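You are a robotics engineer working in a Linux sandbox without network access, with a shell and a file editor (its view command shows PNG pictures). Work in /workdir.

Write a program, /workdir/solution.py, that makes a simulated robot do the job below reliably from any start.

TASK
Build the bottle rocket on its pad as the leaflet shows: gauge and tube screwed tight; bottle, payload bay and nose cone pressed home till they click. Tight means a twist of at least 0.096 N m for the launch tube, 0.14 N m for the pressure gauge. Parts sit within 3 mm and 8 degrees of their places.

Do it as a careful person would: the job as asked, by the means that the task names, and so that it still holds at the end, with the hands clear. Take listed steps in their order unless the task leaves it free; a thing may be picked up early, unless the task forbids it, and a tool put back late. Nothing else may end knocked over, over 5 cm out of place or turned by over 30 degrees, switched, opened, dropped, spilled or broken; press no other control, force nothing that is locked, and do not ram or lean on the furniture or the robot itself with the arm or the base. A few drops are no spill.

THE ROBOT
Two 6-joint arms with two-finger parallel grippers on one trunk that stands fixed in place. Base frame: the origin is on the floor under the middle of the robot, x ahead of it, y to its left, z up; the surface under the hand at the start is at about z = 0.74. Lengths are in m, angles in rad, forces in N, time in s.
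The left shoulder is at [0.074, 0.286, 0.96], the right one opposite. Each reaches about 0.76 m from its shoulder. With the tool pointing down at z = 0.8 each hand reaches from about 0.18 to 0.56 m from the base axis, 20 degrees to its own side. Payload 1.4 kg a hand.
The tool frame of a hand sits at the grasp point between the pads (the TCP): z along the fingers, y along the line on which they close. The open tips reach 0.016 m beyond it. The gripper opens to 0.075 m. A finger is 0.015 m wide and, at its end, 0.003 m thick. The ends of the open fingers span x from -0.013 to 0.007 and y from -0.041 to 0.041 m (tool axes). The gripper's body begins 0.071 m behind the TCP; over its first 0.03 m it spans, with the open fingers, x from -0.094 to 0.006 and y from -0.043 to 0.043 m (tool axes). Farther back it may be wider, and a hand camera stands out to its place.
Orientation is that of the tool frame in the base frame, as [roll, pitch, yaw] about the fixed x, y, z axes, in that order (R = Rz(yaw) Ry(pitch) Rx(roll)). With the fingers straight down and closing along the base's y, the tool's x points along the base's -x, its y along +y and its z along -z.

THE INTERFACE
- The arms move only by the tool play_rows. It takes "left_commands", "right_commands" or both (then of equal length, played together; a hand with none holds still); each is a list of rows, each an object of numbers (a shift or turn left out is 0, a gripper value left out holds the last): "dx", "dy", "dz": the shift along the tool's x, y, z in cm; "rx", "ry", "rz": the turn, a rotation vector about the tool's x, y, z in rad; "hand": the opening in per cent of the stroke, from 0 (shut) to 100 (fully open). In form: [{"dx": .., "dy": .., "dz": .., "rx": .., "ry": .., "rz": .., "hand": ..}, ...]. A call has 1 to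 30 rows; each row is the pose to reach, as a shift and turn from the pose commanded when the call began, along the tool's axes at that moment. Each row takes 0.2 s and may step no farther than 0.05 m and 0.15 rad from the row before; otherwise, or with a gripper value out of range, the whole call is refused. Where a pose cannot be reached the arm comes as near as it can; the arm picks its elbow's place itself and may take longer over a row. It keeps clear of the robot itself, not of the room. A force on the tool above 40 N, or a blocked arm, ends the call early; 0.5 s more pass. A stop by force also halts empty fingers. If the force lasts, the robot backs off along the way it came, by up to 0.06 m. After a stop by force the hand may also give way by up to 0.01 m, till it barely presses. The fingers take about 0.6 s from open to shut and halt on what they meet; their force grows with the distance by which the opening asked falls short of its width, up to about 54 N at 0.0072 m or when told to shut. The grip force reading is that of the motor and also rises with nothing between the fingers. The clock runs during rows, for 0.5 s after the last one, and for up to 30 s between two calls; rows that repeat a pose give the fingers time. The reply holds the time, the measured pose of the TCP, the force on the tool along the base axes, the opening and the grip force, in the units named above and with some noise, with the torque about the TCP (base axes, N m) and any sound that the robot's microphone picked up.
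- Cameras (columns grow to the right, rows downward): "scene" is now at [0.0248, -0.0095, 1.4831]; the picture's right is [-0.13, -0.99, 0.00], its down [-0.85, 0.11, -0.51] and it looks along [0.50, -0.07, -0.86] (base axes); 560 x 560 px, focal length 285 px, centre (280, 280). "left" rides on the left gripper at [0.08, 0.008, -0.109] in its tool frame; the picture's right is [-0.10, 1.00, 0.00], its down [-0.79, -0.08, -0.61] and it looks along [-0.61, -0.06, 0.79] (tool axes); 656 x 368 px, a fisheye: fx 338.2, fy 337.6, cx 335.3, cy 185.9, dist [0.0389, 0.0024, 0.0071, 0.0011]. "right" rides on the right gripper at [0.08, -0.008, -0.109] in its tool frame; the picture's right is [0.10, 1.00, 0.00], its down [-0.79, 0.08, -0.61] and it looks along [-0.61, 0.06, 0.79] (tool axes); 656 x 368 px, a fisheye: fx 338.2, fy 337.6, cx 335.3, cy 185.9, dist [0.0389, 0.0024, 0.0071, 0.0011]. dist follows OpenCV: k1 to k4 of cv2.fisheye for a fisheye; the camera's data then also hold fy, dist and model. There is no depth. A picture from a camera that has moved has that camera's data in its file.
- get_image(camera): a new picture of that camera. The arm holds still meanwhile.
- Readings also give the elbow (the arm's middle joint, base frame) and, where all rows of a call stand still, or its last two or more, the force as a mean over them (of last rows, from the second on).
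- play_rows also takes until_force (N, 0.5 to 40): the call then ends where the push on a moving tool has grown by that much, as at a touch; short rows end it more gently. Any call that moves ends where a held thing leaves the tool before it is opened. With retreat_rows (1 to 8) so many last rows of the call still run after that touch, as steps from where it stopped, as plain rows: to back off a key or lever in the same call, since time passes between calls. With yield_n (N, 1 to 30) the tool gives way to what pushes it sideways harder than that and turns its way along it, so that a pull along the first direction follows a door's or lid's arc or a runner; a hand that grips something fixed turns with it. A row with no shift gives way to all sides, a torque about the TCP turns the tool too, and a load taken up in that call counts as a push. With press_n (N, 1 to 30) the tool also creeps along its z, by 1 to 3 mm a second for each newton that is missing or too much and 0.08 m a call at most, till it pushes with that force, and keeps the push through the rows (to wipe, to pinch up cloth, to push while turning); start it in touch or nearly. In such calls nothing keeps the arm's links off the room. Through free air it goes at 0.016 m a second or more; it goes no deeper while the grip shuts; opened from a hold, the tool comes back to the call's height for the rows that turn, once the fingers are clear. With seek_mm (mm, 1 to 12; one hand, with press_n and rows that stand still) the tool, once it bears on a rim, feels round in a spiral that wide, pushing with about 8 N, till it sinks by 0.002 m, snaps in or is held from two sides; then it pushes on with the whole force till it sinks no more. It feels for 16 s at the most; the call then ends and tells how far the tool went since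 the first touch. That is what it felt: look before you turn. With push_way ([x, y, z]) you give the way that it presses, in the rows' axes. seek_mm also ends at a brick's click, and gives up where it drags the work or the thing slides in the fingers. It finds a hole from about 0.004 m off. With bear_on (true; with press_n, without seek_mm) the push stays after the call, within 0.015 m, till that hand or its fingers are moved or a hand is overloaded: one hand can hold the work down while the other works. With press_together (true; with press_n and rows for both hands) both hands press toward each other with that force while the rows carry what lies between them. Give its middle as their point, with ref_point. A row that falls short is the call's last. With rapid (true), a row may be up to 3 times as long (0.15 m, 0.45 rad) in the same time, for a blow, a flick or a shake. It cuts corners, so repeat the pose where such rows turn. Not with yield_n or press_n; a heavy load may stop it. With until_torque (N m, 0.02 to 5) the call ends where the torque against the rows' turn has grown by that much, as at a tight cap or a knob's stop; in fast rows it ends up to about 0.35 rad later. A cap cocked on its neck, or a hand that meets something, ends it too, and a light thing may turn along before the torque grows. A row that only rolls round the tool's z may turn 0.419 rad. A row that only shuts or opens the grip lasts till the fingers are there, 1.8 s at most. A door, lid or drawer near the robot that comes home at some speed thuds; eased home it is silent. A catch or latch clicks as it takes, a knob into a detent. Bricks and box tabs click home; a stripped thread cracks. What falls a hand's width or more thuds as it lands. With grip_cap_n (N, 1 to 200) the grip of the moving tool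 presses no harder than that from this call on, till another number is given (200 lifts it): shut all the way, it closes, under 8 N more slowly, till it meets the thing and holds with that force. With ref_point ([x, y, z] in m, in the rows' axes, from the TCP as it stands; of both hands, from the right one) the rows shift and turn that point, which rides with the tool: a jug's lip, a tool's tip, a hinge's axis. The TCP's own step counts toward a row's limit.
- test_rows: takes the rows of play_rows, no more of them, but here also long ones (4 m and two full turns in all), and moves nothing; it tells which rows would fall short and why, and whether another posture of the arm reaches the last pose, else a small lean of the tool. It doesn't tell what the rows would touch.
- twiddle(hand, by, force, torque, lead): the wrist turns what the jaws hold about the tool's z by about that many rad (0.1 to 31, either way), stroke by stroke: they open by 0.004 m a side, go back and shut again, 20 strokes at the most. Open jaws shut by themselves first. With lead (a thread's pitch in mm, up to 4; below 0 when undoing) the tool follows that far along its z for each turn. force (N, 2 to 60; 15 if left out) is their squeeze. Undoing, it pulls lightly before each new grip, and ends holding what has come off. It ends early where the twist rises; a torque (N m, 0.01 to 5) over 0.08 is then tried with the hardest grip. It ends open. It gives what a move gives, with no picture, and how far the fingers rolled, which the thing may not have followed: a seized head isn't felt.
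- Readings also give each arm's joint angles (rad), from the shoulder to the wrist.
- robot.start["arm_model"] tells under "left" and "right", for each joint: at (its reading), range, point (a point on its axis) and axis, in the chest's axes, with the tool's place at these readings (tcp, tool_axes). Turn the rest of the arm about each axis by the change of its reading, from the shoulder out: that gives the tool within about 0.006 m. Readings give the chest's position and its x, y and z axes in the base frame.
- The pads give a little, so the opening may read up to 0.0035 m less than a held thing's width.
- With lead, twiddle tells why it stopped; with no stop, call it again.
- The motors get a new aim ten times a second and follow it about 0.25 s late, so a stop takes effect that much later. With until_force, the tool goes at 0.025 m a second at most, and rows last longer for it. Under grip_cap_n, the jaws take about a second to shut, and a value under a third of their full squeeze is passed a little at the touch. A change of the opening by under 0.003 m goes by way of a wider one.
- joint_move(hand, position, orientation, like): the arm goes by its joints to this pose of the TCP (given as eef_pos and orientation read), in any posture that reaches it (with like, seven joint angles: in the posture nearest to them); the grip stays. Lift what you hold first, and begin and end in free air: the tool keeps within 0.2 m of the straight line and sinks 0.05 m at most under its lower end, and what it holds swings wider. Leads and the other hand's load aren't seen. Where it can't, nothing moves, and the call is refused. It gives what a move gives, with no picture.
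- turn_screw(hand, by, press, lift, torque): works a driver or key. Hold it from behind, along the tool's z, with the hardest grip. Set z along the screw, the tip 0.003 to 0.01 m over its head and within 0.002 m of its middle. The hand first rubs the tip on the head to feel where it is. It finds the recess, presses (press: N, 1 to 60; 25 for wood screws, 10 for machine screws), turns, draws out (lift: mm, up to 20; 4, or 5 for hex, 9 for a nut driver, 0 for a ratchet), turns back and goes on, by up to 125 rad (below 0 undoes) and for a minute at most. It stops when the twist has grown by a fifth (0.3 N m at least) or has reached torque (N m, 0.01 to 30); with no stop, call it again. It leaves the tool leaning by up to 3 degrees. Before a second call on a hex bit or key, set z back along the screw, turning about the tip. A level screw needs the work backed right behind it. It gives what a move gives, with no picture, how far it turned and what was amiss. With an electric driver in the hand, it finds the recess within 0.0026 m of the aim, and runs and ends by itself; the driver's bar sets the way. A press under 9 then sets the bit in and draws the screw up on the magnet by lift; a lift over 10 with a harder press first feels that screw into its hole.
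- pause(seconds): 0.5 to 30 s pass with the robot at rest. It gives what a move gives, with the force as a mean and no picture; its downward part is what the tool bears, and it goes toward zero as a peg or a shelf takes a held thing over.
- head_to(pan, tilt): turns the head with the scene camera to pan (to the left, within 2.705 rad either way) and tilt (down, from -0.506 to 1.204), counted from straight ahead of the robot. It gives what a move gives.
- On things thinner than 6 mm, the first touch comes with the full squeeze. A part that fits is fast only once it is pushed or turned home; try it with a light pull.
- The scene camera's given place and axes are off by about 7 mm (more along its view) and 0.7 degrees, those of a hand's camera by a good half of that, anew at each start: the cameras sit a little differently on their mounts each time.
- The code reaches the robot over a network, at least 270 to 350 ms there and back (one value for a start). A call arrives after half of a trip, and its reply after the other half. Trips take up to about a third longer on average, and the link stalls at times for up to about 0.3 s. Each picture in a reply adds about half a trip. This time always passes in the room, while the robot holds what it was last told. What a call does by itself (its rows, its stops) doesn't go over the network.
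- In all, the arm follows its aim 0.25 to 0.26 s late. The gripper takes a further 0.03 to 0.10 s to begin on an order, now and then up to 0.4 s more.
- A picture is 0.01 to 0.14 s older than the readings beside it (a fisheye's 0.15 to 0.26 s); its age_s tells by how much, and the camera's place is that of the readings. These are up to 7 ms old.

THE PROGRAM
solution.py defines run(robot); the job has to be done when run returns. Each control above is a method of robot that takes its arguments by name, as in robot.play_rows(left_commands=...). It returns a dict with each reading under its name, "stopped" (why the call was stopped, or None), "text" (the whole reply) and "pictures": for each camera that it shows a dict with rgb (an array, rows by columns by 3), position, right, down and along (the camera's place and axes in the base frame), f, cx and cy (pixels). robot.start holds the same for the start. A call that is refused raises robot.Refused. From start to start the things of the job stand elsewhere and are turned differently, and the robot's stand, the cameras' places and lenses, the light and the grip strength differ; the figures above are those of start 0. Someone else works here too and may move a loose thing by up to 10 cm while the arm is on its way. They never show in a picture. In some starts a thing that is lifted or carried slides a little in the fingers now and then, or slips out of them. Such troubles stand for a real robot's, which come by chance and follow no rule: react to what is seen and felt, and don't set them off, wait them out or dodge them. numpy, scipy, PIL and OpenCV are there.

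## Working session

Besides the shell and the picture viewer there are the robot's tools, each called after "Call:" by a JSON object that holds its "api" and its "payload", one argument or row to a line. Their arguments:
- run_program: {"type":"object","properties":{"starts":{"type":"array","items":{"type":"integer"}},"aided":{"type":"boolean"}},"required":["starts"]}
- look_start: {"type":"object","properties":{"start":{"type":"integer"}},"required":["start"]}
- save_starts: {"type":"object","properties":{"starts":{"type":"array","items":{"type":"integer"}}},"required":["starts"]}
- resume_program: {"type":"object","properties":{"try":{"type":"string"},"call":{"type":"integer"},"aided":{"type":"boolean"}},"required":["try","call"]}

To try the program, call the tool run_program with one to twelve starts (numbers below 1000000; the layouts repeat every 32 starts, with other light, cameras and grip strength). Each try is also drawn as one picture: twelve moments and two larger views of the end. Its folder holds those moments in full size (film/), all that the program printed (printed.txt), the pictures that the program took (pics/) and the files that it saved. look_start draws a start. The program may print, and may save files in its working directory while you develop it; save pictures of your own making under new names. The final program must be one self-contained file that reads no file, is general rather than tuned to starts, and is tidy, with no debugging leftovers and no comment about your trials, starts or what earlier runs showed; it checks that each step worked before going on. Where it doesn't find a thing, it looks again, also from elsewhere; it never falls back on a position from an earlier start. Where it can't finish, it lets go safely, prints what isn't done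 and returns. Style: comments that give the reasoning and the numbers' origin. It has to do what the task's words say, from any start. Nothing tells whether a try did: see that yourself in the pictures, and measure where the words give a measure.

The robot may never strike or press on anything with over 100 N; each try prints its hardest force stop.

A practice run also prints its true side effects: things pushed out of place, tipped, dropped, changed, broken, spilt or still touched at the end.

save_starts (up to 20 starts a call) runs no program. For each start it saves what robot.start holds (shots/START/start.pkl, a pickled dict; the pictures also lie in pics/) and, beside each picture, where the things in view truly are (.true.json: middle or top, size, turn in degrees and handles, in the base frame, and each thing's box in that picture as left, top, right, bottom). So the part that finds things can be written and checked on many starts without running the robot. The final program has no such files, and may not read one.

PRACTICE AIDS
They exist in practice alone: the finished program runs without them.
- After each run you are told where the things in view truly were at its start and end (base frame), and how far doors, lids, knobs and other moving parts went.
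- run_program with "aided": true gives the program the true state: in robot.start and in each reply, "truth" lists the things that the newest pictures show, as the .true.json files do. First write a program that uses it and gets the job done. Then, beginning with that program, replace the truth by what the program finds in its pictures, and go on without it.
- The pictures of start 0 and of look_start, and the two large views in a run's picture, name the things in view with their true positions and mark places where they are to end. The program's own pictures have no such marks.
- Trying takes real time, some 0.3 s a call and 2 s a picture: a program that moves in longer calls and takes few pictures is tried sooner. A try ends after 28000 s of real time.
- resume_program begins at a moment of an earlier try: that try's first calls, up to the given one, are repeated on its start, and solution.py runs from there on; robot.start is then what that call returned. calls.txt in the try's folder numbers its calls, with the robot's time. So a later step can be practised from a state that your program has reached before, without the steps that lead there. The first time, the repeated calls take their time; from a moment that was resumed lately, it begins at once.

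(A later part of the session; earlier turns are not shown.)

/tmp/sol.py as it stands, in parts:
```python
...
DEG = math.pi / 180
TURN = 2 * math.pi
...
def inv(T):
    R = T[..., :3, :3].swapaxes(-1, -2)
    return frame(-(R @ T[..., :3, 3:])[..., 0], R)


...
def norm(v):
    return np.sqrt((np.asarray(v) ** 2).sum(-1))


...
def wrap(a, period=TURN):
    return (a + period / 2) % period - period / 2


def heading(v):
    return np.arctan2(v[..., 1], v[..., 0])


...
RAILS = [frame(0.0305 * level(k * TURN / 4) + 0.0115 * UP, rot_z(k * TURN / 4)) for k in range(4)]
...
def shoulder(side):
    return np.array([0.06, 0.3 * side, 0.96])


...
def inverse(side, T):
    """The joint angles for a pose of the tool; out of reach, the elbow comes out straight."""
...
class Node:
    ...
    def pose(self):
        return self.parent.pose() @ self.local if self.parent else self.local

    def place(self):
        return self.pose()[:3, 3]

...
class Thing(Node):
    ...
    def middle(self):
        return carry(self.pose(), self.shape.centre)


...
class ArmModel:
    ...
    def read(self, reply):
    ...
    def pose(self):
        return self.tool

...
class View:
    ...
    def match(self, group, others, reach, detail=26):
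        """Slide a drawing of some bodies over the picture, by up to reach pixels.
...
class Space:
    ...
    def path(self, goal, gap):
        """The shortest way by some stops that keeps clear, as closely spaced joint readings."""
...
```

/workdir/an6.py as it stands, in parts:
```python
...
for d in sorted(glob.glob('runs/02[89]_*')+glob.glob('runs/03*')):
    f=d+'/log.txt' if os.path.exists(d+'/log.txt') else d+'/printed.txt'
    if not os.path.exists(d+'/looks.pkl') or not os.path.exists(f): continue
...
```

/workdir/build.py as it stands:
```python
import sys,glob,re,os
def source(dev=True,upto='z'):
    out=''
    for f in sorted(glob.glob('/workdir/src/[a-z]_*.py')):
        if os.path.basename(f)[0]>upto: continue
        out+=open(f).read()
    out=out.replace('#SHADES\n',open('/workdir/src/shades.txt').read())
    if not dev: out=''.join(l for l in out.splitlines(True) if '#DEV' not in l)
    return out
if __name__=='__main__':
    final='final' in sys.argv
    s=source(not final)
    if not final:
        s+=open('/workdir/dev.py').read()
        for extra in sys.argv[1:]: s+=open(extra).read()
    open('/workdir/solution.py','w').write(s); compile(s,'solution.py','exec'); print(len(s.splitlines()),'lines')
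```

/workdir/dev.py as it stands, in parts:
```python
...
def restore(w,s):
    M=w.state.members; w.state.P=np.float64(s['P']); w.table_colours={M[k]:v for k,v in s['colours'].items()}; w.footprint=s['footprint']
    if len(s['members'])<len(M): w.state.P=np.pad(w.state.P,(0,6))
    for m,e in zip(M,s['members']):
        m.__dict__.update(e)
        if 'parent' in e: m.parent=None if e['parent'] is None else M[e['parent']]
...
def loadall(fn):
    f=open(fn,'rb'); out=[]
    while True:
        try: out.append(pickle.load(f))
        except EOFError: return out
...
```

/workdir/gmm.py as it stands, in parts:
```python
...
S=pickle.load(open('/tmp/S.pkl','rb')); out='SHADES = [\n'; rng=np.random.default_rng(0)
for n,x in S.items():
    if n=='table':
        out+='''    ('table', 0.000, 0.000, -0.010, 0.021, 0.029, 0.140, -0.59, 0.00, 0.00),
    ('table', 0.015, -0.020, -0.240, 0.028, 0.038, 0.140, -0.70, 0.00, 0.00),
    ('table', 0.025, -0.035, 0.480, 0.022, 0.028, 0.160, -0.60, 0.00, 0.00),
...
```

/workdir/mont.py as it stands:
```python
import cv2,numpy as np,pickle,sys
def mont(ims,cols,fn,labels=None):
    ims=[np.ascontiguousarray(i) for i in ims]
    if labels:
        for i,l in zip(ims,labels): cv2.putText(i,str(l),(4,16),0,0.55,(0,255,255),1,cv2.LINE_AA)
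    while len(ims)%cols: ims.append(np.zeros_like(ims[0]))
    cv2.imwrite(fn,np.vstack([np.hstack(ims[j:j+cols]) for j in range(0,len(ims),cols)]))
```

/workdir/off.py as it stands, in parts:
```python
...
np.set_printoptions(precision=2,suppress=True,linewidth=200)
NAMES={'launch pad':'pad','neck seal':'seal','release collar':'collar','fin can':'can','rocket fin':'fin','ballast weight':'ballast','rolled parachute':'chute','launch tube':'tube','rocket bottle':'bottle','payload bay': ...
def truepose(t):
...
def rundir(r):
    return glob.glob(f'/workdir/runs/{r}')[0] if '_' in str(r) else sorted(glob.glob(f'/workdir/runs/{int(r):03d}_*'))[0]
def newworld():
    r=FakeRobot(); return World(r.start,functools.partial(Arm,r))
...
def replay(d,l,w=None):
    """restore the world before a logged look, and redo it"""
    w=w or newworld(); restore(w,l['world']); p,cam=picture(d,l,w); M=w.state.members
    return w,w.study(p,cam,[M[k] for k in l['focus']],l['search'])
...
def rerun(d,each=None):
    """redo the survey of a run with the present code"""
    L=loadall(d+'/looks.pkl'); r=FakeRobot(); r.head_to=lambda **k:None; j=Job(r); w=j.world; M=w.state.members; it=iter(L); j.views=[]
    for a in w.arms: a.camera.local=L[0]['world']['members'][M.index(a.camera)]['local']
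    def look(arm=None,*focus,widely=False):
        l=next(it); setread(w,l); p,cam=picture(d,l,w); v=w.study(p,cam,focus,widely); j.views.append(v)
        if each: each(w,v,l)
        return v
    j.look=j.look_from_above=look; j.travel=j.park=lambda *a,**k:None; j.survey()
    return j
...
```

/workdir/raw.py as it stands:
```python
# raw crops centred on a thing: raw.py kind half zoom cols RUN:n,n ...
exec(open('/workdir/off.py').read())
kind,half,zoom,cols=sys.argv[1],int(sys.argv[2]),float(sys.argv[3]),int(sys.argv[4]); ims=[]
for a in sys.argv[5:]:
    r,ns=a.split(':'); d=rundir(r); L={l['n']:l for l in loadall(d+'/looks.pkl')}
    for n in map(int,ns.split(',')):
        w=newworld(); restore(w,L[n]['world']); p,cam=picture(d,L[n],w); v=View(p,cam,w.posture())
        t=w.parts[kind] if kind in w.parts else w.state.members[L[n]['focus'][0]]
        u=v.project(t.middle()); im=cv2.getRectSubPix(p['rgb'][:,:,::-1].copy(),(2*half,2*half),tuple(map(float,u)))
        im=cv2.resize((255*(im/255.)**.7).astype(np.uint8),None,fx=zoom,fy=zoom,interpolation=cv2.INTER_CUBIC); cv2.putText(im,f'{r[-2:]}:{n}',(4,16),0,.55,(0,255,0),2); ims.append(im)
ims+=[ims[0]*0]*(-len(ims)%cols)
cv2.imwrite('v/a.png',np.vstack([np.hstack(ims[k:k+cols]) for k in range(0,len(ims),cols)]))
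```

View /workdir/v/a.png

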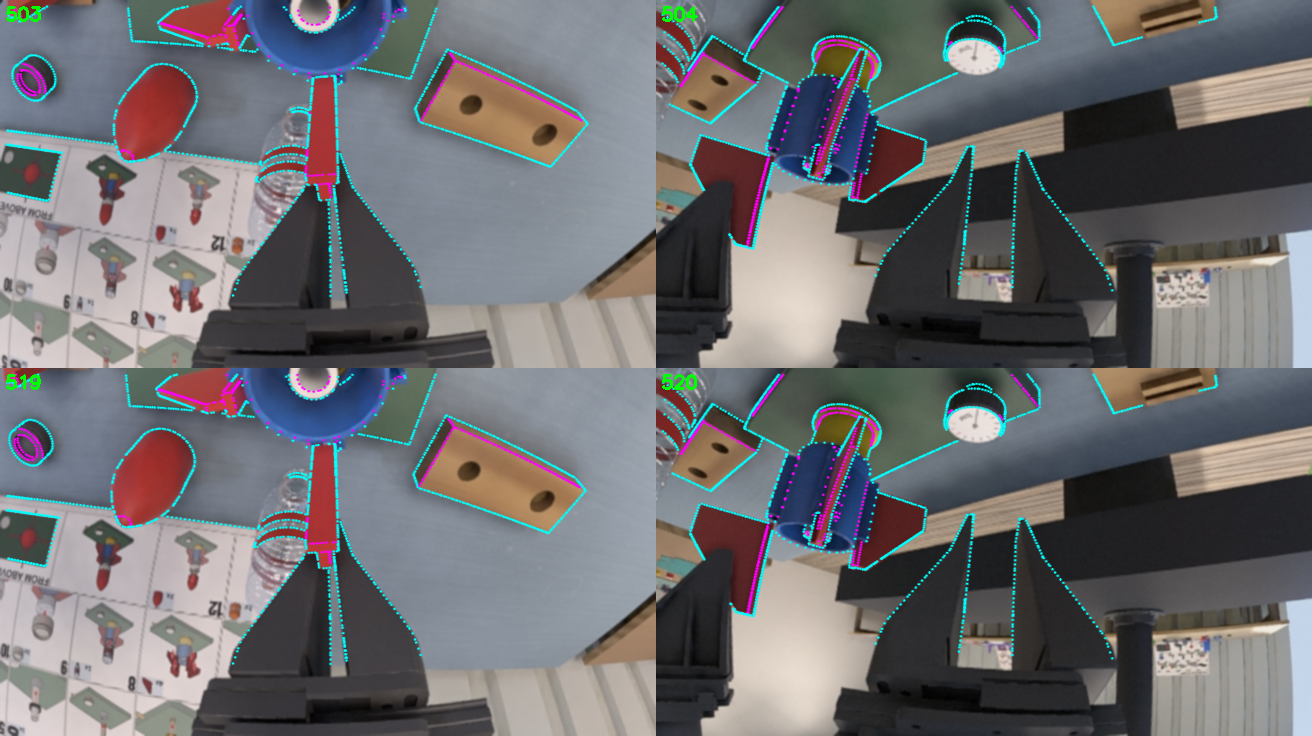

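```bash
cd /workdir && export OMP_NUM_THREADS=1 OPENBLAS_NUM_THREADS=1 && cat > jq.py <<'E'
exec(open('/workdir/off.py').read())
np.set_printoptions(precision=1,suppress=True,linewidth=220,formatter={'float':lambda x:'%5.1f'%x})
d=rundir(sys.argv[1]); lo,hi=int(sys.argv[2]),int(sys.argv[3]); last=None
for m in loadall(d+'/moves.pkl'):
    if lo<=m['n']<=hi and m['arm'][0]==sys.argv[4]:
        s=1 if m['arm']=='left' else -1; c=inverse(s,m['cmd']); q=m['q']
        if last is not None: print(m['n'],m['rows'],'dcmd',(c-last[0])*1e3,'dq',(q-last[1])*1e3,'lag',(c-q)*1e3,'dp',(m['read'][:3,3]-last[2])*1e3)
        last=c,q,m['read'][:3,3]
E
python3 jq.py 030_start12 494 585 l
```

```text
496 1 dcmd [  6.4  15.3   8.4 -20.0   0.0   3.1] dq [  4.4  14.3   6.1 -11.8  -4.2  -4.5] lag [  3.4   4.3   1.1  -3.3  -6.0   0.2] dp [  1.7   1.7  -6.8]
497 2 dcmd [  2.0  11.2  43.9 -53.5  -4.1  -0.3] dq [  0.5   5.8  50.0 -57.2  -4.3  -3.5] lag [  4.9   9.8  -5.0   0.4  -5.8   3.3] dp [  0.2   0.8 -14.7]
501 1 dcmd [ -2.2  -2.7  15.9 -15.9  -7.9  -6.6] dq [  1.9   1.5   9.5  -8.8  -4.0  -3.4] lag [  0.8   5.6   1.4  -6.7  -9.7   0.2] dp [  0.0   1.4  -2.9]
502 1 dcmd [ -1.5   0.6   3.2  -5.0  -1.5  -1.2] dq [  0.5   1.5   1.4  -2.5   0.8   2.5] lag [ -1.3   4.6   3.2  -9.2 -12.0  -3.4] dp [  0.1   0.1  -0.9]
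505 1 dcmd [ -0.9  -0.4   3.5  -4.2  -2.9  -3.8] dq [ -0.8   1.5  11.8 -11.8  -9.2  -7.2] lag [ -1.4   2.7  -5.0  -1.6  -5.8  -0.1] dp [  0.0   1.1  -3.5]
506 1 dcmd [ -2.1   0.4   0.4  -2.5   0.9  -1.0] dq [ -2.6  -0.8   0.7  -0.9   1.4  -1.4] lag [ -1.0   3.8  -5.3  -3.1  -6.3   0.3] dp [ -0.4  -1.2   0.1]
507 1 dcmd [  0.0   0.3   0.5  -2.4   0.5   0.7] dq [ -0.7   0.3  -1.0  -2.8  -0.4  -0.4] lag [ -0.3   3.9  -3.7  -2.8  -5.5   1.4] dp [  0.8  -0.6   0.1]
508 1 dcmd [  0.4  -1.3   3.1  -2.2   0.6   1.0] dq [ -0.2   0.2   0.5  -2.8  -0.5   0.0] lag [  0.3   2.5  -1.0  -2.2  -4.3   2.4] dp [  0.5  -0.2  -0.2]
509 1 dcmd [  0.4  -2.1   4.5  -2.0   0.8   0.9] dq [  0.0   0.2   0.9  -1.1   0.0   0.0] lag [  0.8   0.2   2.6  -3.1  -3.5   3.3] dp [  0.0   0.0  -0.3]
510 1 dcmd [  0.4  -2.1   4.5  -2.0   0.8   0.9] dq [  1.3  -2.0   7.2  -4.2   0.6  -0.8] lag [ -0.1   0.1  -0.1  -0.9  -3.3   5.1] dp [ -0.7   0.7  -1.0]
511 1 dcmd [ -0.5   3.2  11.4 -14.5   0.6   0.8] dq [ -0.7   0.2   1.8  -9.9  -1.3   0.1] lag [  0.2   3.2   9.5  -5.5  -1.4   5.7] dp [  1.7  -0.8  -0.6]
512 1 dcmd [ -0.2   3.5  10.9 -14.4  -0.0  -0.2] dq [  2.3  -4.5   9.9 -23.4  -1.7   1.4] lag [ -2.3  11.2  10.6   3.5   0.3   4.2] dp [  3.3  -0.1  -0.9]
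513 3 dcmd [  0.6 -18.7 -76.5  95.1   0.1   0.6] dq [ -1.0  -2.7 -56.6  93.9   0.1   0.1] lag [ -0.7  -4.8  -9.3   4.7   0.3   4.7] dp [ -6.1   2.2  15.4]
514 1 dcmd [ -0.8   7.1  33.4 -40.3   0.1  -0.7] dq [ -2.2   0.9  25.5 -34.0  -0.0  -1.4] lag [  0.7   1.4  -1.4  -1.6   0.4   5.3] dp [  0.6  -1.2  -6.8]
517 1 dcmd [ -3.1   2.1   5.3  -5.6  -0.0  -5.8] dq [ -1.0   0.4   5.0  -5.3  -0.1  -1.0] lag [ -1.4   3.1  -1.1  -2.0   0.4   0.5] dp [ -0.3  -0.3  -1.4]
518 1 dcmd [ -1.8   2.6   0.7  -2.6   1.6  -2.1] dq [ -1.9  -3.5   7.4  -9.3   0.4  -1.2] lag [ -1.4   9.2  -7.8   4.7   1.6  -0.3] dp [  0.0  -0.9  -0.6]
521 1 dcmd [ -0.9   0.1   0.8  -1.1   0.2  -4.1] dq [  0.2   2.2  -2.0   2.4  -0.2   0.9] lag [ -2.5   7.1  -5.1   1.2   2.0  -5.3] dp [ -0.1   0.2  -0.3]
522 1 dcmd [ -0.9   2.0  -1.0  -0.3   1.2  -2.6] dq [ -4.5  -1.5   1.7  -2.3  -0.1  -4.3] lag [  1.1  10.6  -7.9   3.2   3.3  -3.7] dp [ -0.5  -1.8   0.1]
523 1 dcmd [  2.4   2.0  -0.7  -0.1   1.3   0.6] dq [  4.3   5.9  -4.6   3.2   4.3  -3.0] lag [ -0.7   6.7  -4.0  -0.1   0.4  -0.1] dp [  0.6   0.6  -1.0]
524 1 dcmd [  0.5  -0.4   1.8  -1.7  -0.3   1.1] dq [ -0.5   0.3  -0.8   0.6  -0.0  -0.5] lag [  0.2   6.0  -1.4  -2.5   0.1   1.5] dp [  0.0  -0.2   0.1]
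525 1 dcmd [  0.7  -0.7   2.2  -2.0  -0.3   1.4] dq [ -0.3  -0.7   1.3  -2.0  -1.4  -1.2] lag [  1.2   6.0  -0.5  -2.4   1.2   4.1] dp [  0.2   0.0  -0.1]
526 1 dcmd [  0.8  -0.8   2.4  -1.6   0.2   1.8] dq [  0.0   0.0   0.0   0.0   0.0   0.0] lag [  2.0   5.2   2.0  -4.0   1.4   5.9] dp [  0.0   0.0   0.0]
527 1 dcmd [  0.6   2.2  13.0 -15.1   0.2   1.7] dq [  0.1   4.5   9.3 -16.3  -0.7   6.3] lag [  2.5   2.8   5.6  -2.8   2.3   1.3] dp [  0.9   0.0  -4.0]
528 1 dcmd [ -0.0   3.4  11.0 -14.4  -0.0  -0.1] dq [  1.4  -4.6   8.1 -13.9   1.6  -0.4] lag [  1.1  10.8   8.5  -3.3   0.6   1.6] dp [  1.3  -0.3  -0.4]
529 1 dcmd [ -0.0   3.6  10.7 -14.3  -0.0  -0.1] dq [  0.8  -0.4   3.2 -13.0  -0.3   2.0] lag [  0.3  14.9  16.1  -4.7   0.9  -0.4] dp [  2.2  -0.5  -0.7]
530 3 dcmd [  0.8 -20.9 -83.0 103.8   0.1   0.8] dq [  1.5  -4.0 -56.1  94.8   0.2  -0.3] lag [ -0.4  -1.9 -10.8   4.3   0.8   0.7] dp [ -6.0   3.2  15.8]
531 1 dcmd [  0.1   7.0  33.6 -40.4  -0.1  -0.2] dq [ -0.7  -0.0  32.6 -39.6   0.7   0.1] lag [  0.4   5.2  -9.9   3.5  -0.0   0.4] dp [  0.2  -0.5  -8.2]
534 1 dcmd [  3.3   2.3   2.2  -6.2  -0.5  -0.5] dq [  1.7   0.0   1.8  -4.7   0.3  -0.0] lag [  2.0   7.4  -9.5   2.0  -0.8  -0.1] dp [  0.8   0.3  -0.5]
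535 1 dcmd [  0.3   5.0  -3.2  -2.7  -0.6  -1.2] dq [  0.6   2.3  -2.6   0.2   0.1   0.6] lag [  1.7  10.1 -10.1  -0.9  -1.4  -1.9] dp [  0.6   0.0  -0.2]
538 1 dcmd [  1.1   3.5  -1.2  -2.2  -0.7  -3.6] dq [ -1.2   6.7  -5.7  -0.1  -0.6  -6.2] lag [  4.0   6.9  -5.7  -3.0  -1.5   0.7] dp [  1.1  -1.1  -1.1]
539 1 dcmd [  1.5  -1.4   3.8  -3.5  -0.4   0.7] dq [  2.8  -0.3  -0.0   0.2   0.1   0.8] lag [  2.7   5.7  -1.9  -6.7  -2.0   0.6] dp [  0.4   1.0   0.1]
540 1 dcmd [ -0.5   1.4  13.9 -16.1  -0.5  -0.6] dq [ -0.8   2.7   8.1 -16.2  -1.1  -2.3] lag [  3.1   4.4   3.9  -6.6  -1.4   2.3] dp [  1.3  -0.8  -3.1]
541 1 dcmd [ -0.2   0.3  15.8 -15.4  -0.1   0.1] dq [  0.1  -0.9   8.9 -11.6  -0.3   0.5] lag [  2.8   5.7  10.8 -10.4  -1.2   1.9] dp [  0.3   0.0  -1.9]
542 1 dcmd [ -0.2   3.5  10.9 -14.4  -0.0  -0.2] dq [  0.5   1.1   1.5 -16.9  -0.1   1.2] lag [  2.1   8.1  20.2  -7.9  -1.2   0.6] dp [  3.4  -1.2  -0.9]
543 3 dcmd [  0.6 -19.5 -79.4  98.7   0.1   0.6] dq [  2.9  -5.2 -48.9  83.9   1.5  -0.4] lag [ -0.1  -6.2 -10.2   6.9  -2.6   1.6] dp [ -5.3   3.2  14.4]
544 1 dcmd [ -0.6   6.8  33.9 -40.6  -0.2  -0.6] dq [ -1.5   0.0  25.2 -33.1  -1.5  -0.8] lag [  0.8   0.6  -1.5  -0.7  -1.4   1.8] dp [  0.7  -0.7  -6.4]
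547 1 dcmd [ -1.9  -3.2  11.9  -6.5  -0.3  -6.2] dq [  1.0  -2.0  14.0  -7.8   1.1   0.5] lag [ -2.0  -0.6  -3.7   0.6  -2.7  -5.0] dp [ -1.8   1.0  -2.7]
548 1 dcmd [ -3.7  -0.5   1.7  -2.0  -0.7  -4.2] dq [ -3.6   1.8   0.5  -1.9  -0.2  -2.6] lag [ -2.2  -2.9  -2.5   0.6  -3.2  -6.6] dp [ -0.3  -1.4  -0.8]
551 1 dcmd [ -3.3  -2.7   5.4  -5.2  -2.5  -6.2] dq [ -3.4  -0.1  -1.1   1.9  -4.3 -10.5] lag [ -2.1  -5.5   4.0  -6.5  -1.4  -2.3] dp [ -0.2  -0.9   0.3]
552 1 dcmd [ -0.5   0.7  14.9 -17.5   0.2   0.5] dq [  1.0  -4.9  21.5 -24.3   2.8   1.0] lag [ -3.7   0.0  -2.6   0.3  -3.9  -2.8] dp [ -0.1   0.0  -3.6]
553 1 dcmd [ -0.1   3.3  11.2 -14.5  -0.1  -0.1] dq [  0.2   1.3   0.2 -10.6   0.0   0.3] lag [ -4.0   2.1   8.5  -3.5  -4.0  -3.2] dp [  2.3  -0.9  -0.6]
554 1 dcmd [ -0.1   3.5  11.0 -14.4  -0.0  -0.1] dq [ -0.5  -5.7  10.2 -18.0  -1.1   0.1] lag [ -3.6  11.3   9.3   0.0  -3.0  -3.4] dp [  1.6  -0.7  -0.5]
555 3 dcmd [  0.7 -18.4 -74.2  92.5   0.1   0.7] dq [ -0.3  -1.9 -54.9  85.8  -0.1  -0.7] lag [ -2.7  -5.2 -10.1   6.7  -2.7  -2.0] dp [ -4.6   1.9  14.6]
556 1 dcmd [ -0.2   7.1  33.6 -40.5  -0.1  -0.2] dq [  0.9  -1.3  28.2 -33.5   1.4   2.6] lag [ -3.7   3.2  -4.7  -0.3  -4.3  -4.9] dp [  0.2   0.1  -6.6]
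559 1 dcmd [  3.3   8.2  -7.1  -1.2   1.0   1.6] dq [ -0.6   0.6   0.7  -2.7  -1.3  -0.5] lag [  0.1  10.9 -12.4   1.2  -2.0  -2.8] dp [  0.4  -0.2  -0.4]
560 1 dcmd [  1.6   7.2  -5.3  -0.7   0.1   1.2] dq [  1.3   9.6  -5.9  -2.9  -0.8  -0.8] lag [  0.4   8.5 -11.9   3.4  -1.0  -0.8] dp [  2.0  -0.2  -2.1]
563 1 dcmd [  2.1   3.2  -1.6   1.4   1.0   0.9] dq [  2.3   0.6  -1.0  -1.7   0.9   0.5] lag [  0.2  11.1 -12.5   6.5  -1.0  -0.4] dp [  0.9   0.4   0.0]
564 1 dcmd [  0.1   0.5   1.4   0.6   0.2   0.5] dq [  0.1   4.4  -0.2   2.4   1.6  -0.5] lag [  0.1   7.2 -10.9   4.7  -2.3   0.6] dp [ -0.8   0.1  -1.5]
565 1 dcmd [  0.3   0.6   0.4  -0.8  -0.3   0.9] dq [ -0.9  -0.4   0.1   0.3  -1.5  -1.0] lag [  1.3   8.1 -10.7   3.6  -1.1   2.5] dp [ -0.1  -0.1   0.1]
566 1 dcmd [  0.7   0.7   0.2  -0.8   0.2   1.4] dq [  0.7   0.4  -0.3  -0.3   0.1   0.7] lag [  1.3   8.4 -10.2   3.1  -1.0   3.2] dp [  0.2   0.2  -0.1]
567 1 dcmd [  0.1   3.3  11.2 -14.3   0.2   0.8] dq [  0.3   3.5   4.2 -12.8  -0.2   0.8] lag [  1.1   8.2  -3.2   1.6  -0.6   3.1] dp [  1.6  -0.5  -2.4]
568 1 dcmd [ -0.1   3.3  11.2 -14.5  -0.0  -0.1] dq [ -0.9   0.5   3.4  -9.9  -0.4  -2.2] lag [  1.9  11.0   4.6  -2.9  -0.2   5.2] dp [  1.2  -0.9  -1.1]
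569 1 dcmd [ -0.1   3.5  10.9 -14.4  -0.0  -0.1] dq [  0.6  -0.6   4.9 -22.7   0.0   0.9] lag [  1.2  15.1  10.6   5.4  -0.2   4.2] dp [  3.9  -1.4  -1.1]
570 3 dcmd [  0.7 -19.7 -80.5 100.1   0.1   0.7] dq [  2.2  -3.7 -52.8  96.9   1.4   3.6] lag [ -0.2  -0.8 -17.1   8.6  -1.5   1.3] dp [ -7.4   4.0  14.9]
571 1 dcmd [ -0.2   6.8  34.0 -40.6  -0.1  -0.5] dq [ -1.1  -0.4  24.6 -33.1  -1.5  -2.2] lag [  0.7   6.4  -7.7   1.1  -0.1   3.0] dp [  1.0  -0.7  -6.1]
574 1 dcmd [ -4.6  -9.9  23.0 -12.6  -1.6  -7.6] dq [ -3.3  -0.8  19.3 -10.6  -0.0  -1.1] lag [ -0.6  -2.8  -4.1  -0.9  -1.6  -3.5] dp [ -3.2   0.0  -4.4]
575 1 dcmd [ -1.6  -1.9   3.7  -4.5  -0.2  -2.8] dq [ -1.0   0.4  -0.2  -0.0  -0.1  -1.0] lag [ -1.2  -5.1  -0.2  -5.3  -1.7  -5.2] dp [ -0.1  -0.4  -0.1]
578 1 dcmd [ -4.1  -4.8   6.7  -7.2  -3.2  -5.5] dq [ -3.2  -8.3  11.8 -13.9  -0.7 -10.0] lag [ -2.1  -1.6  -5.3   1.4  -4.3  -0.8] dp [  0.1  -1.6   0.0]
579 1 dcmd [ -0.0  -1.7   3.6  -2.2  -0.9   1.0] dq [  0.4  -3.1   6.1  -6.0   0.3   0.8] lag [ -2.6  -0.2  -7.8   5.1  -5.5  -0.6] dp [ -0.1   0.2  -0.4]
580 1 dcmd [ -0.3  -0.3   1.8  -0.7  -1.0   0.5] dq [  0.0   0.1   0.3  -0.4   0.0   0.0] lag [ -2.9  -0.6  -6.4   4.8  -6.5  -0.1] dp [  0.0   0.0  -0.1]
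581 1 dcmd [ -0.4  -0.4   1.8  -0.7  -1.0   0.5] dq [ -0.4  -0.1   2.2  -2.0  -0.0  -0.4] lag [ -2.8  -0.8  -6.8   6.2  -7.5   0.9] dp [ -0.2  -0.1  -0.5]
582 1 dcmd [ -0.0   0.0   1.2  -0.5  -1.0   0.8] dq [  0.0   0.2   0.6  -0.7   0.0   0.0] lag [ -2.9  -0.9  -6.2   6.4  -8.5   1.7] dp [  0.0   0.0  -0.2]
583 1 dcmd [ -0.0   0.0   1.2  -0.5  -1.0   0.8] dq [ -2.4  -0.3   0.0   0.8  -5.5   2.3] lag [ -0.5  -0.6  -5.0   5.0  -4.0   0.3] dp [ -0.2   0.2   0.1]
584 1 dcmd [  0.4   3.7  10.9 -13.9   0.9  -0.3] dq [  0.1   0.6   6.6  -9.8   0.0  -1.6] lag [ -0.2   2.4  -0.8   0.9  -3.1   1.5] dp [  0.4  -0.2  -1.9]
585 1 dcmd [ -0.1   3.4  11.1 -14.5  -0.0  -0.1] dq [ -0.1  -0.4   0.6  -2.9   0.2   0.2] lag [ -0.2   6.3   9.7 -10.6  -3.3   1.2] dp [  0.5  -0.3   0.0]
```

```bash
cd /workdir && export OMP_NUM_THREADS=1 OPENBLAS_NUM_THREADS=1 && cat > fa.py <<'E'
# each fin attempt: offsets (radial, tangential) of the foot as estimated and by the truth
exec(open('/workdir/off.py').read())
import re
np.set_printoptions(precision=1,suppress=True,linewidth=220,formatter={'float':lambda x:'%4.1f'%x})
for d in sorted(sum([glob.glob(f'runs/{a}*') for a in sys.argv[1:]],[])):
    if not os.path.exists(d+'/log.txt'): continue
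    L=loadall(d+'/looks.pkl'); Mv=loadall(d+'/moves.pkl'); lines=open(d+'/log.txt').read().split('\n')
    for i,l in enumerate(lines):
        m=re.match(r'\[(\d+)\] aligned fin',l)
        if not m: continue
        n=int(m[1]); later=[k for k in L if k['n']>n]; before=[k for k in L if k['n']<n][-1]
        if not later: continue
        w=newworld(); restore(w,before['world']); w,v=replay(d,before,w)
        fin=[f for f in w.fins if f.parent in w.arms]
        if not fin: continue
        fin=fin[0]; arm=fin.parent; can=w.parts['can']
        seat=min((can.pose()@r for r in RAILS),key=lambda S:norm((S[:3,3]-fin.place())[:2]))
        if norm((seat[:3,3]-fin.place())[:2])>0.02: continue
        err=None
        tr=before['truth'] or []
        tf=[t for t in tr if t['name']=='rocket fin']; tc=[t for t in tr if t['name']=='fin can']
        if tf and tc:
            tf=min(tf,key=lambda t:norm(fin.middle()-t['centre'])); tc=tc[0]
            dy=wrap(heading(can.pose()[:3,0])-tc['yaw']*DEG,TURN/4); fy=wrap(heading(fin.pose()[:3,0])-tf['yaw']*DEG,TURN/2)
            e=seat[:3,:3].T@((fin.middle()-tf['centre'])-(can.middle()-tc['centre']))*1e3
            err=f'err {e[:2]} canyaw {dy/DEG:4.1f} finyaw {fy/DEG:4.1f} tilts {tf["tilt"]}/{tc["tilt"]}'
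        tr=[]
        for mv in Mv:
            if n<=mv['n']<=n+3 and mv['arm']==arm.name and mv['n']<later[0]['n']:
                p=(inv(seat)@mv['tool']@fin.local)[:3,3]*1e3; tr.append(f'{p[0]:4.1f},{p[1]:4.1f}@{p[2]:.1f}')
        low=min((inv(seat)@mv['tool']@fin.local)[2,3] for mv in Mv if n<=mv['n']<later[0]['n'] and mv['arm']==arm.name)
        out=wrap(heading(seat[:3,3]-shoulder(arm.side))-heading(seat[:3,0]))/DEG
        print(d[5:].replace('start',''),n,arm.name[0],'%4.0f'%out,'OK ' if low<0.01 else '-- ',' | '.join(tr[:3]),err)
E
python3 fa.py 030 029
```

```text
029_3 600 r -111 --   0.1,-0.5@50.2 | -1.5,-2.3@45.5 | -0.9, 0.4@61.0 err [ 0.1  0.7] canyaw  0.5 finyaw  0.7 tilts 0/0
029_3 610 r -111 OK  -0.1,-0.1@49.7 | -0.2, 0.0@40.1 | -0.3,-0.6@34.2 err [-0.4  0.6] canyaw  0.5 finyaw  0.5 tilts 1/0
029_3 695 r  154 OK  -0.1, 0.4@41.1 | -0.1,-0.5@32.0 | -0.4,-0.5@25.0 err [-0.0 -1.3] canyaw -0.3 finyaw  0.5 tilts 1/0
029_3 730 r  -23 --   0.1,-0.1@45.3 |  7.2,-3.1@42.9 | -1.7, 4.0@53.9 err [ 0.4  1.5] canyaw -1.3 finyaw  1.0 tilts 1/1
029_3 741 r  -23 --  -0.0, 0.2@46.0 |  7.0,-2.6@43.1 | -1.8, 1.2@51.9 err [-0.6  1.6] canyaw -1.2 finyaw  1.1 tilts 1/0
029_3 755 r  -23 --  -0.7, 0.0@45.2 |  3.4,-1.5@43.0 | -5.2, 1.9@53.7 err [-0.7  0.4] canyaw -0.2 finyaw  1.9 tilts 1/0
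029_3 766 r  -23 --   0.9,-0.2@45.3 |  7.9,-3.7@43.1 |  0.9,-0.9@53.8 err [-1.1  1.9] canyaw  0.8 finyaw  1.9 tilts 0/0
029_3 781 r  -23 OK  -0.2,-1.4@41.4 | -0.1,-1.9@34.7 |  0.7,-1.6@27.7 err [ 0.6  1.7] canyaw  1.8 finyaw  2.0 tilts 1/0
029_3 840 r  141 --   0.6,-0.5@49.5 |  0.1,-0.2@45.0 |  1.9,-2.0@60.0 err [ 2.0  0.8] canyaw  1.1 finyaw -0.1 tilts 0/0
029_3 855 r  141 OK  -0.1,-0.7@44.6 | -0.5, 0.1@38.4 | -0.2, 0.6@31.2 err [ 0.0  0.6] canyaw  0.1 finyaw -0.0 tilts 1/0
030_12 397 r -139 --   0.2, 0.1@46.1 | -0.7,-2.0@44.7 | -0.8,-2.1@44.4 err [ 0.4 -0.5] canyaw -0.0 finyaw  0.2 tilts 1/0
030_12 408 r -139 --   0.2, 1.3@44.8 | -0.1,-0.8@44.8 |  0.4,-1.7@44.2 err [ 0.5 -0.2] canyaw -0.1 finyaw  0.1 tilts 1/0
030_12 424 r -139 OK  -0.2,-0.1@45.4 | -1.7, 0.6@44.4 | -1.5, 0.9@40.4 err [-0.2  0.4] canyaw -0.1 finyaw -0.1 tilts 0/0
030_12 466 r  126 OK   0.6,-0.9@42.3 |  0.1, 0.1@40.6 | -0.0,-0.2@37.8 err [ 0.7 -0.1] canyaw -0.1 finyaw  0.0 tilts 0/0
030_12 510 l  -43 --   0.3, 0.1@44.7 |  2.0,-1.2@44.0 |  5.8,-2.5@42.8 err [ 1.0  1.1] canyaw -2.0 finyaw -1.2 tilts 1/0
030_12 526 l  -43 --   0.1,-0.7@48.4 |  1.0,-0.7@44.4 |  2.5,-1.7@43.9 err [-0.3 -0.2] canyaw -3.0 finyaw -1.2 tilts 0/0
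030_12 539 l  -43 --   1.1,-0.1@49.3 |  2.3,-1.3@46.2 |  2.7,-1.4@44.2 err [-0.6  0.5] canyaw -3.9 finyaw -1.4 tilts 0/0
030_12 551 l  -43 --  -0.6, 0.1@48.5 | -0.5,-0.1@44.9 |  1.7,-1.8@44.2 err [-0.8 -0.9] canyaw -3.9 finyaw -2.2 tilts 1/0
030_12 566 l  -43 --   1.6,-0.1@47.7 |  3.2,-1.1@45.3 |  4.3,-2.4@44.1 err [ 0.0 -0.1] canyaw -4.9 finyaw -1.9 tilts 0/0
030_12 583 l  -43 --  -1.6,-0.0@46.1 | -1.2,-0.4@44.2 | -0.8,-0.9@44.2 err [-0.9 -0.9] canyaw -3.9 finyaw -2.1 tilts 1/0
030_12 599 l  -43 --  -2.8, 0.2@45.3 | -1.8,-0.5@44.3 | -1.4,-0.6@44.0 err [-0.3 -0.7] canyaw -4.9 finyaw -2.0 tilts 0/0
030_12 615 l  -43 --   2.6, 0.3@45.0 |  4.2,-1.2@44.2 |  7.1,-3.4@43.4 err [-1.9 -1.7] canyaw -4.9 finyaw -2.8 tilts 1/0
030_12 629 l  -43 --  -0.2, 1.1@47.7 |  1.8, 0.7@45.7 |  2.6, 0.2@44.2 err [-1.4 -1.1] canyaw -4.9 finyaw -2.9 tilts 0/0
030_12 648 l  -43 --   0.6,-1.2@45.9 |  2.1,-1.3@44.8 |  5.9,-4.2@42.7 err [-0.9 -1.3] canyaw -4.8 finyaw -2.7 tilts 0/0
030_12 665 l  -43 --   0.5, 0.8@47.5 |  2.3,-1.2@45.1 |  2.9,-3.2@44.5 err [-0.9 -1.7] canyaw -4.8 finyaw -3.0 tilts 1/0
030_12 688 l  -43 --   0.7,-0.8@47.0 |  0.9,-1.5@45.2 |  0.9,-1.1@41.7 err [-2.8 -0.1] canyaw -4.8 finyaw -2.8 tilts 16/0
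030_12 711 l  -43 --   0.7,-0.5@44.6 |  0.9,-0.9@43.8 |  1.3,-1.5@40.4 err [-2.0 -0.6] canyaw -4.8 finyaw -3.0 tilts 12/0
030_12 730 l  -43 --  -0.2,-0.2@45.2 |  0.1,-0.6@42.5 |  1.4,-1.9@41.2 err [-3.3 -1.7] canyaw -10.8 finyaw -3.7 tilts 8/0
030_12 748 l  -43 --   0.9, 0.4@45.7 |  1.4,-0.9@43.5 |  3.2,-2.7@40.8 err [-1.8 -0.2] canyaw -12.8 finyaw -2.8 tilts 6/0
030_12 763 l  -43 --  -0.9,-0.3@45.9 |  1.6,-1.6@44.2 |  3.4,-3.0@43.5 err [-2.5 -0.6] canyaw -14.8 finyaw -2.8 tilts 2/0
030_12 779 l  -43 --   0.6,-0.7@45.1 |  2.7,-0.9@44.9 |  5.3,-3.1@44.0 err [-1.3 -1.0] canyaw -13.8 finyaw -2.6 tilts 0/0
030_12 794 l  -43 --  -1.2,-0.1@44.7 |  0.7,-1.6@44.2 |  3.5,-4.2@43.7 err [-1.3 -0.5] canyaw -12.8 finyaw -2.5 tilts 1/0
030_12 806 l  -43 --  -2.7,-0.2@47.4 | -2.0,-0.4@45.3 | -0.1,-2.4@44.7 err [-1.4 -0.8] canyaw -14.8 finyaw -2.7 tilts 0/0
030_12 817 l  -43 OK   2.5, 0.1@48.3 |  3.9,-1.4@45.7 |  5.3,-3.2@43.8 err [-2.1 -1.1] canyaw -14.7 finyaw -2.6 tilts 1/0
030_12 943 r  138 --  -0.1,-0.3@47.5 | -1.2, 1.2@45.3 | -1.5, 1.3@44.6 err [-0.0  0.4] canyaw -0.2 finyaw -0.3 tilts 1/0
030_12 954 r  138 OK   0.1,-0.2@49.1 |  0.3, 2.5@46.3 | -0.5, 1.8@41.7 err [-0.0  0.9] canyaw -1.9 finyaw -0.0 tilts 0/0
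030_12 1043 r  141 --  -0.9, 1.8@46.2 | -1.1, 1.0@44.3 | -1.3, 1.9@43.8 err [ 0.1 -0.2] canyaw -1.5 finyaw -0.4 tilts 0/0
030_12 1058 r  141 OK   0.4,-0.8@44.6 | -0.7, 1.9@43.3 | -1.7, 1.0@39.0 err [ 0.2  0.3] canyaw -1.4 finyaw -0.6 tilts 0/0
030_3 490 r -112 OK   0.3, 0.1@48.4 |  0.4, 0.3@44.7 | -1.1, 0.6@42.5 err [ 0.4 -0.3] canyaw  0.9 finyaw  0.9 tilts 0/0
030_3 532 r  154 --  -0.5, 0.5@50.1 | -0.7, 0.7@49.4 | -0.8, 0.5@49.3 err [ 1.9 -0.5] canyaw  1.0 finyaw -0.2 tilts 0/0
030_3 544 r  154 OK   0.5,-0.7@44.7 |  0.3,-0.0@40.8 |  0.2,-0.9@37.5 err [ 0.1 -0.4] canyaw  1.0 finyaw -0.1 tilts 1/0
030_3 621 r  170 --   0.8, 0.2@44.7 |  0.3,-0.9@45.1 |  0.5, 0.2@44.0 err [ 0.4  0.1] canyaw  0.5 finyaw  0.4 tilts 1/0
030_3 633 r  170 --   0.2,-0.1@47.6 | -1.4, 0.5@46.9 | -1.3, 0.6@44.6 err [ 0.3  0.8] canyaw  0.5 finyaw  0.5 tilts 0/0
030_3 650 r  170 --  -0.5, 1.0@46.3 | -1.7,-0.8@45.3 | -1.1, 0.2@43.8 err [-0.9  0.3] canyaw  0.5 finyaw  0.4 tilts 1/0
030_3 661 r  170 --   0.6, 0.0@46.3 |  0.3, 0.2@46.1 |  0.3, 0.3@45.8 err [-1.8  0.9] canyaw  0.5 finyaw -0.4 tilts 0/0
030_3 672 r  170 OK  -1.7, 0.0@48.5 | -2.4, 0.2@47.7 | -1.7,-0.1@42.6 err [-1.7  0.4] canyaw  0.5 finyaw -0.4 tilts 0/0
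030_3 769 r  171 --  -1.0,-0.9@44.8 | -0.9,-0.1@44.7 | -1.1,-0.4@44.2 err [ 0.0  1.0] canyaw  0.5 finyaw  0.4 tilts 0/0
030_3 785 r  171 OK  -0.0, 0.2@46.3 |  0.4, 0.2@42.9 |  0.5, 0.6@39.9 err [-0.2 -0.0] canyaw  0.6 finyaw  0.5 tilts 0/0
030_4 422 r -110 OK  -0.1,-0.2@48.7 |  0.2, 0.7@44.4 |  0.4, 0.6@41.4 err [ 0.9  0.8] canyaw  0.1 finyaw  0.2 tilts 0/0
030_4 461 r  155 --   0.1, 0.0@44.7 | -0.1, 0.1@44.5 |  0.7, 0.3@44.3 err [ 0.8 -0.5] canyaw  0.9 finyaw  0.1 tilts 0/0
030_4 477 r  155 --  -1.3, 0.1@45.3 | -1.1, 0.3@44.9 | -1.4,-0.3@45.2 err [-0.4 -0.2] canyaw  0.9 finyaw  0.8 tilts 0/0
030_4 488 r  155 OK   0.6,-0.1@48.7 | -0.3, 0.3@46.5 | -0.3, 0.2@43.2 err [-1.1 -0.1] canyaw  0.9 finyaw  0.8 tilts 0/0
030_4 549 r  139 OK   1.0, 0.0@43.6 |  0.5, 0.3@40.7 |  0.2, 0.6@37.2 err [-0.1 -0.5] canyaw  0.5 finyaw  0.3 tilts 1/0
030_4 604 r  170 --  -0.0,-0.1@46.6 | -0.6, 0.7@44.6 | -1.0, 0.2@43.8 err [ 0.8  0.6] canyaw  0.5 finyaw  0.3 tilts 1/0
030_4 620 r  170 OK  -0.2,-0.6@47.1 |  0.1, 0.9@43.4 |  1.1, 0.6@37.0 err [-0.8  0.3] canyaw  0.6 finyaw  0.5 tilts 0/0
030_8 407 r -139 --  -0.5,-0.7@46.4 | -0.6,-0.3@44.2 | -0.8,-0.2@44.0 err [-0.8 -0.1] canyaw  0.1 finyaw  0.1 tilts 0/0
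030_8 423 r -139 --  -0.1,-0.2@46.4 | -1.5,-0.8@44.4 | -1.4,-0.9@44.2 err [-0.2 -0.3] canyaw  0.1 finyaw -0.1 tilts 1/0
030_8 439 r -139 --  -1.9,-1.3@51.6 | -1.6,-1.4@50.9 | -2.0,-1.2@50.9 err [ 0.1 -0.7] canyaw  0.1 finyaw  0.2 tilts 1/0
030_8 452 r -139 OK   1.0,-0.2@44.1 |  0.9,-0.1@40.3 |  0.4,-0.4@35.0 err [ 0.4 -0.6] canyaw -0.9 finyaw -0.1 tilts 1/0
030_8 491 r  125 --   0.0,-0.1@45.1 |  0.3, 0.2@44.0 |  0.4, 0.7@44.2 err [ 0.9 -0.2] canyaw  1.0 finyaw  0.2 tilts 1/0
030_8 507 r  125 --  -0.2, 0.5@47.9 | -0.2, 0.5@44.2 | -0.4, 0.6@44.0 err [-0.2  0.3] canyaw  1.0 finyaw -0.0 tilts 0/0
030_8 524 r  125 OK   1.2,-0.0@45.2 |  0.9, 0.9@42.9 |  0.0, 0.7@40.0 err [-0.0  0.7] canyaw  1.0 finyaw -0.0 tilts 0/0
030_8 581 r -146 OK   0.1, 0.0@45.6 | -0.3, 0.2@42.5 | -0.1,-0.7@40.2 err [-0.6 -0.0] canyaw  0.2 finyaw -0.8 tilts 1/0
030_8 639 r -144 --  -0.1,-0.1@46.5 | -0.6,-1.1@44.2 | -0.5,-1.4@43.8 err [-0.8 -0.8] canyaw -0.1 finyaw -0.1 tilts 0/0
030_8 655 r -144 --  -0.4,-0.1@45.6 | -0.1,-0.9@44.2 | -0.2,-0.9@43.9 err [-0.0 -0.3] canyaw -0.1 finyaw -0.3 tilts 0/0
030_8 671 r -144 --  -1.1, 1.4@46.0 | -1.1,-0.5@44.1 | -1.2,-0.6@43.7 err [-0.8  0.2] canyaw -0.1 finyaw -0.1 tilts 0/0
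030_8 685 r -144 OK   0.6, 0.0@45.6 |  0.3,-1.1@44.1 |  0.6,-0.8@40.6 err [-1.3 -0.1] canyaw -0.1 finyaw -0.1 tilts 0/0
```

```bash
cd /workdir && export OMP_NUM_THREADS=1 OPENBLAS_NUM_THREADS=1 && grep -h "home? fin" runs/030_*/log.txt runs/029_*/log.txt | cut -c1-80 | head -30; for s in 3 4 8; do grep -n "look . | can" runs/030_start$s/log.txt | grep -v fin | head -9 | cut -c1-60 | awk '{print $1,$3}' | tr '\n' ' '; echo; done
```

```text
[437] home? fin [-0.6  0.1  0.4] lean 1.1 score 0.83
[478] home? fin [-0.6  0.7  0.5] lean 0.7 score 0.86
[830] home? fin [0. 0. 0.] lean 0.0 score -0.91
[833] home? fin [0. 0. 0.] lean 0.0 score -0.15
[836] home? fin [0. 0. 0.] lean 0.0 score -0.19
[967] home? fin [0.  1.  0.8] lean 0.5 score 0.87
[1070] home? fin [-0.5  0.5  0.4] lean 0.9 score 0.84
[503] home? fin [0.2 0.3 0.5] lean 0.8 score 0.89
[557] home? fin [0.3 0.4 2.9] lean 0.3 score 0.94
[686] home? fin [-1.3 -0.3  1.9] lean 0.8 score 0.98
[798] home? fin [0.  0.4 1.5] lean 1.1 score 0.95
[435] home? fin [-0.3 -0.3  0.7] lean 1.1 score 0.98
[502] home? fin [-0.6 -0.1  1.7] lean 0.9 score 0.91
[561] home? fin [-0.1  0.8  0.7] lean 0.9 score 0.89
[633] home? fin [-0.1  0.6  1.5] lean 0.2 score 0.92
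[464] home? fin [-0.3 -1.   0.8] lean 0.8 score 0.98
[537] home? fin [-0.5  0.5 -1.3] lean 0.5 score 0.86
[594] home? fin [-0.6 -0.6  0.4] lean 1.3 score 0.95
[698] home? fin [-0.6 -1.2  0.6] lean 0.8 score 0.98
270:[409] r 271:[415] r 273:[421] r 275:[423] r 277:[429] l 278:[430] r 281:[433] l 282:[434] r 289:[443] l 
221:[343] l 222:[349] l 224:[353] l 226:[355] l 228:[361] l 229:[362] r 232:[365] l 233:[366] r 245:[380] l 
215:[339] r 216:[345] r 218:[351] r 220:[353] r 222:[359] l 223:[360] r 226:[363] l 227:[364] r 239:[378] l 
```

```bash
cd /workdir && export OMP_NUM_THREADS=1 OPENBLAS_NUM_THREADS=1 && python3 raw.py can 110 2.4 3 030_start3:409,415,443 030_start4:343,349,380
```

```text
(no output)
```

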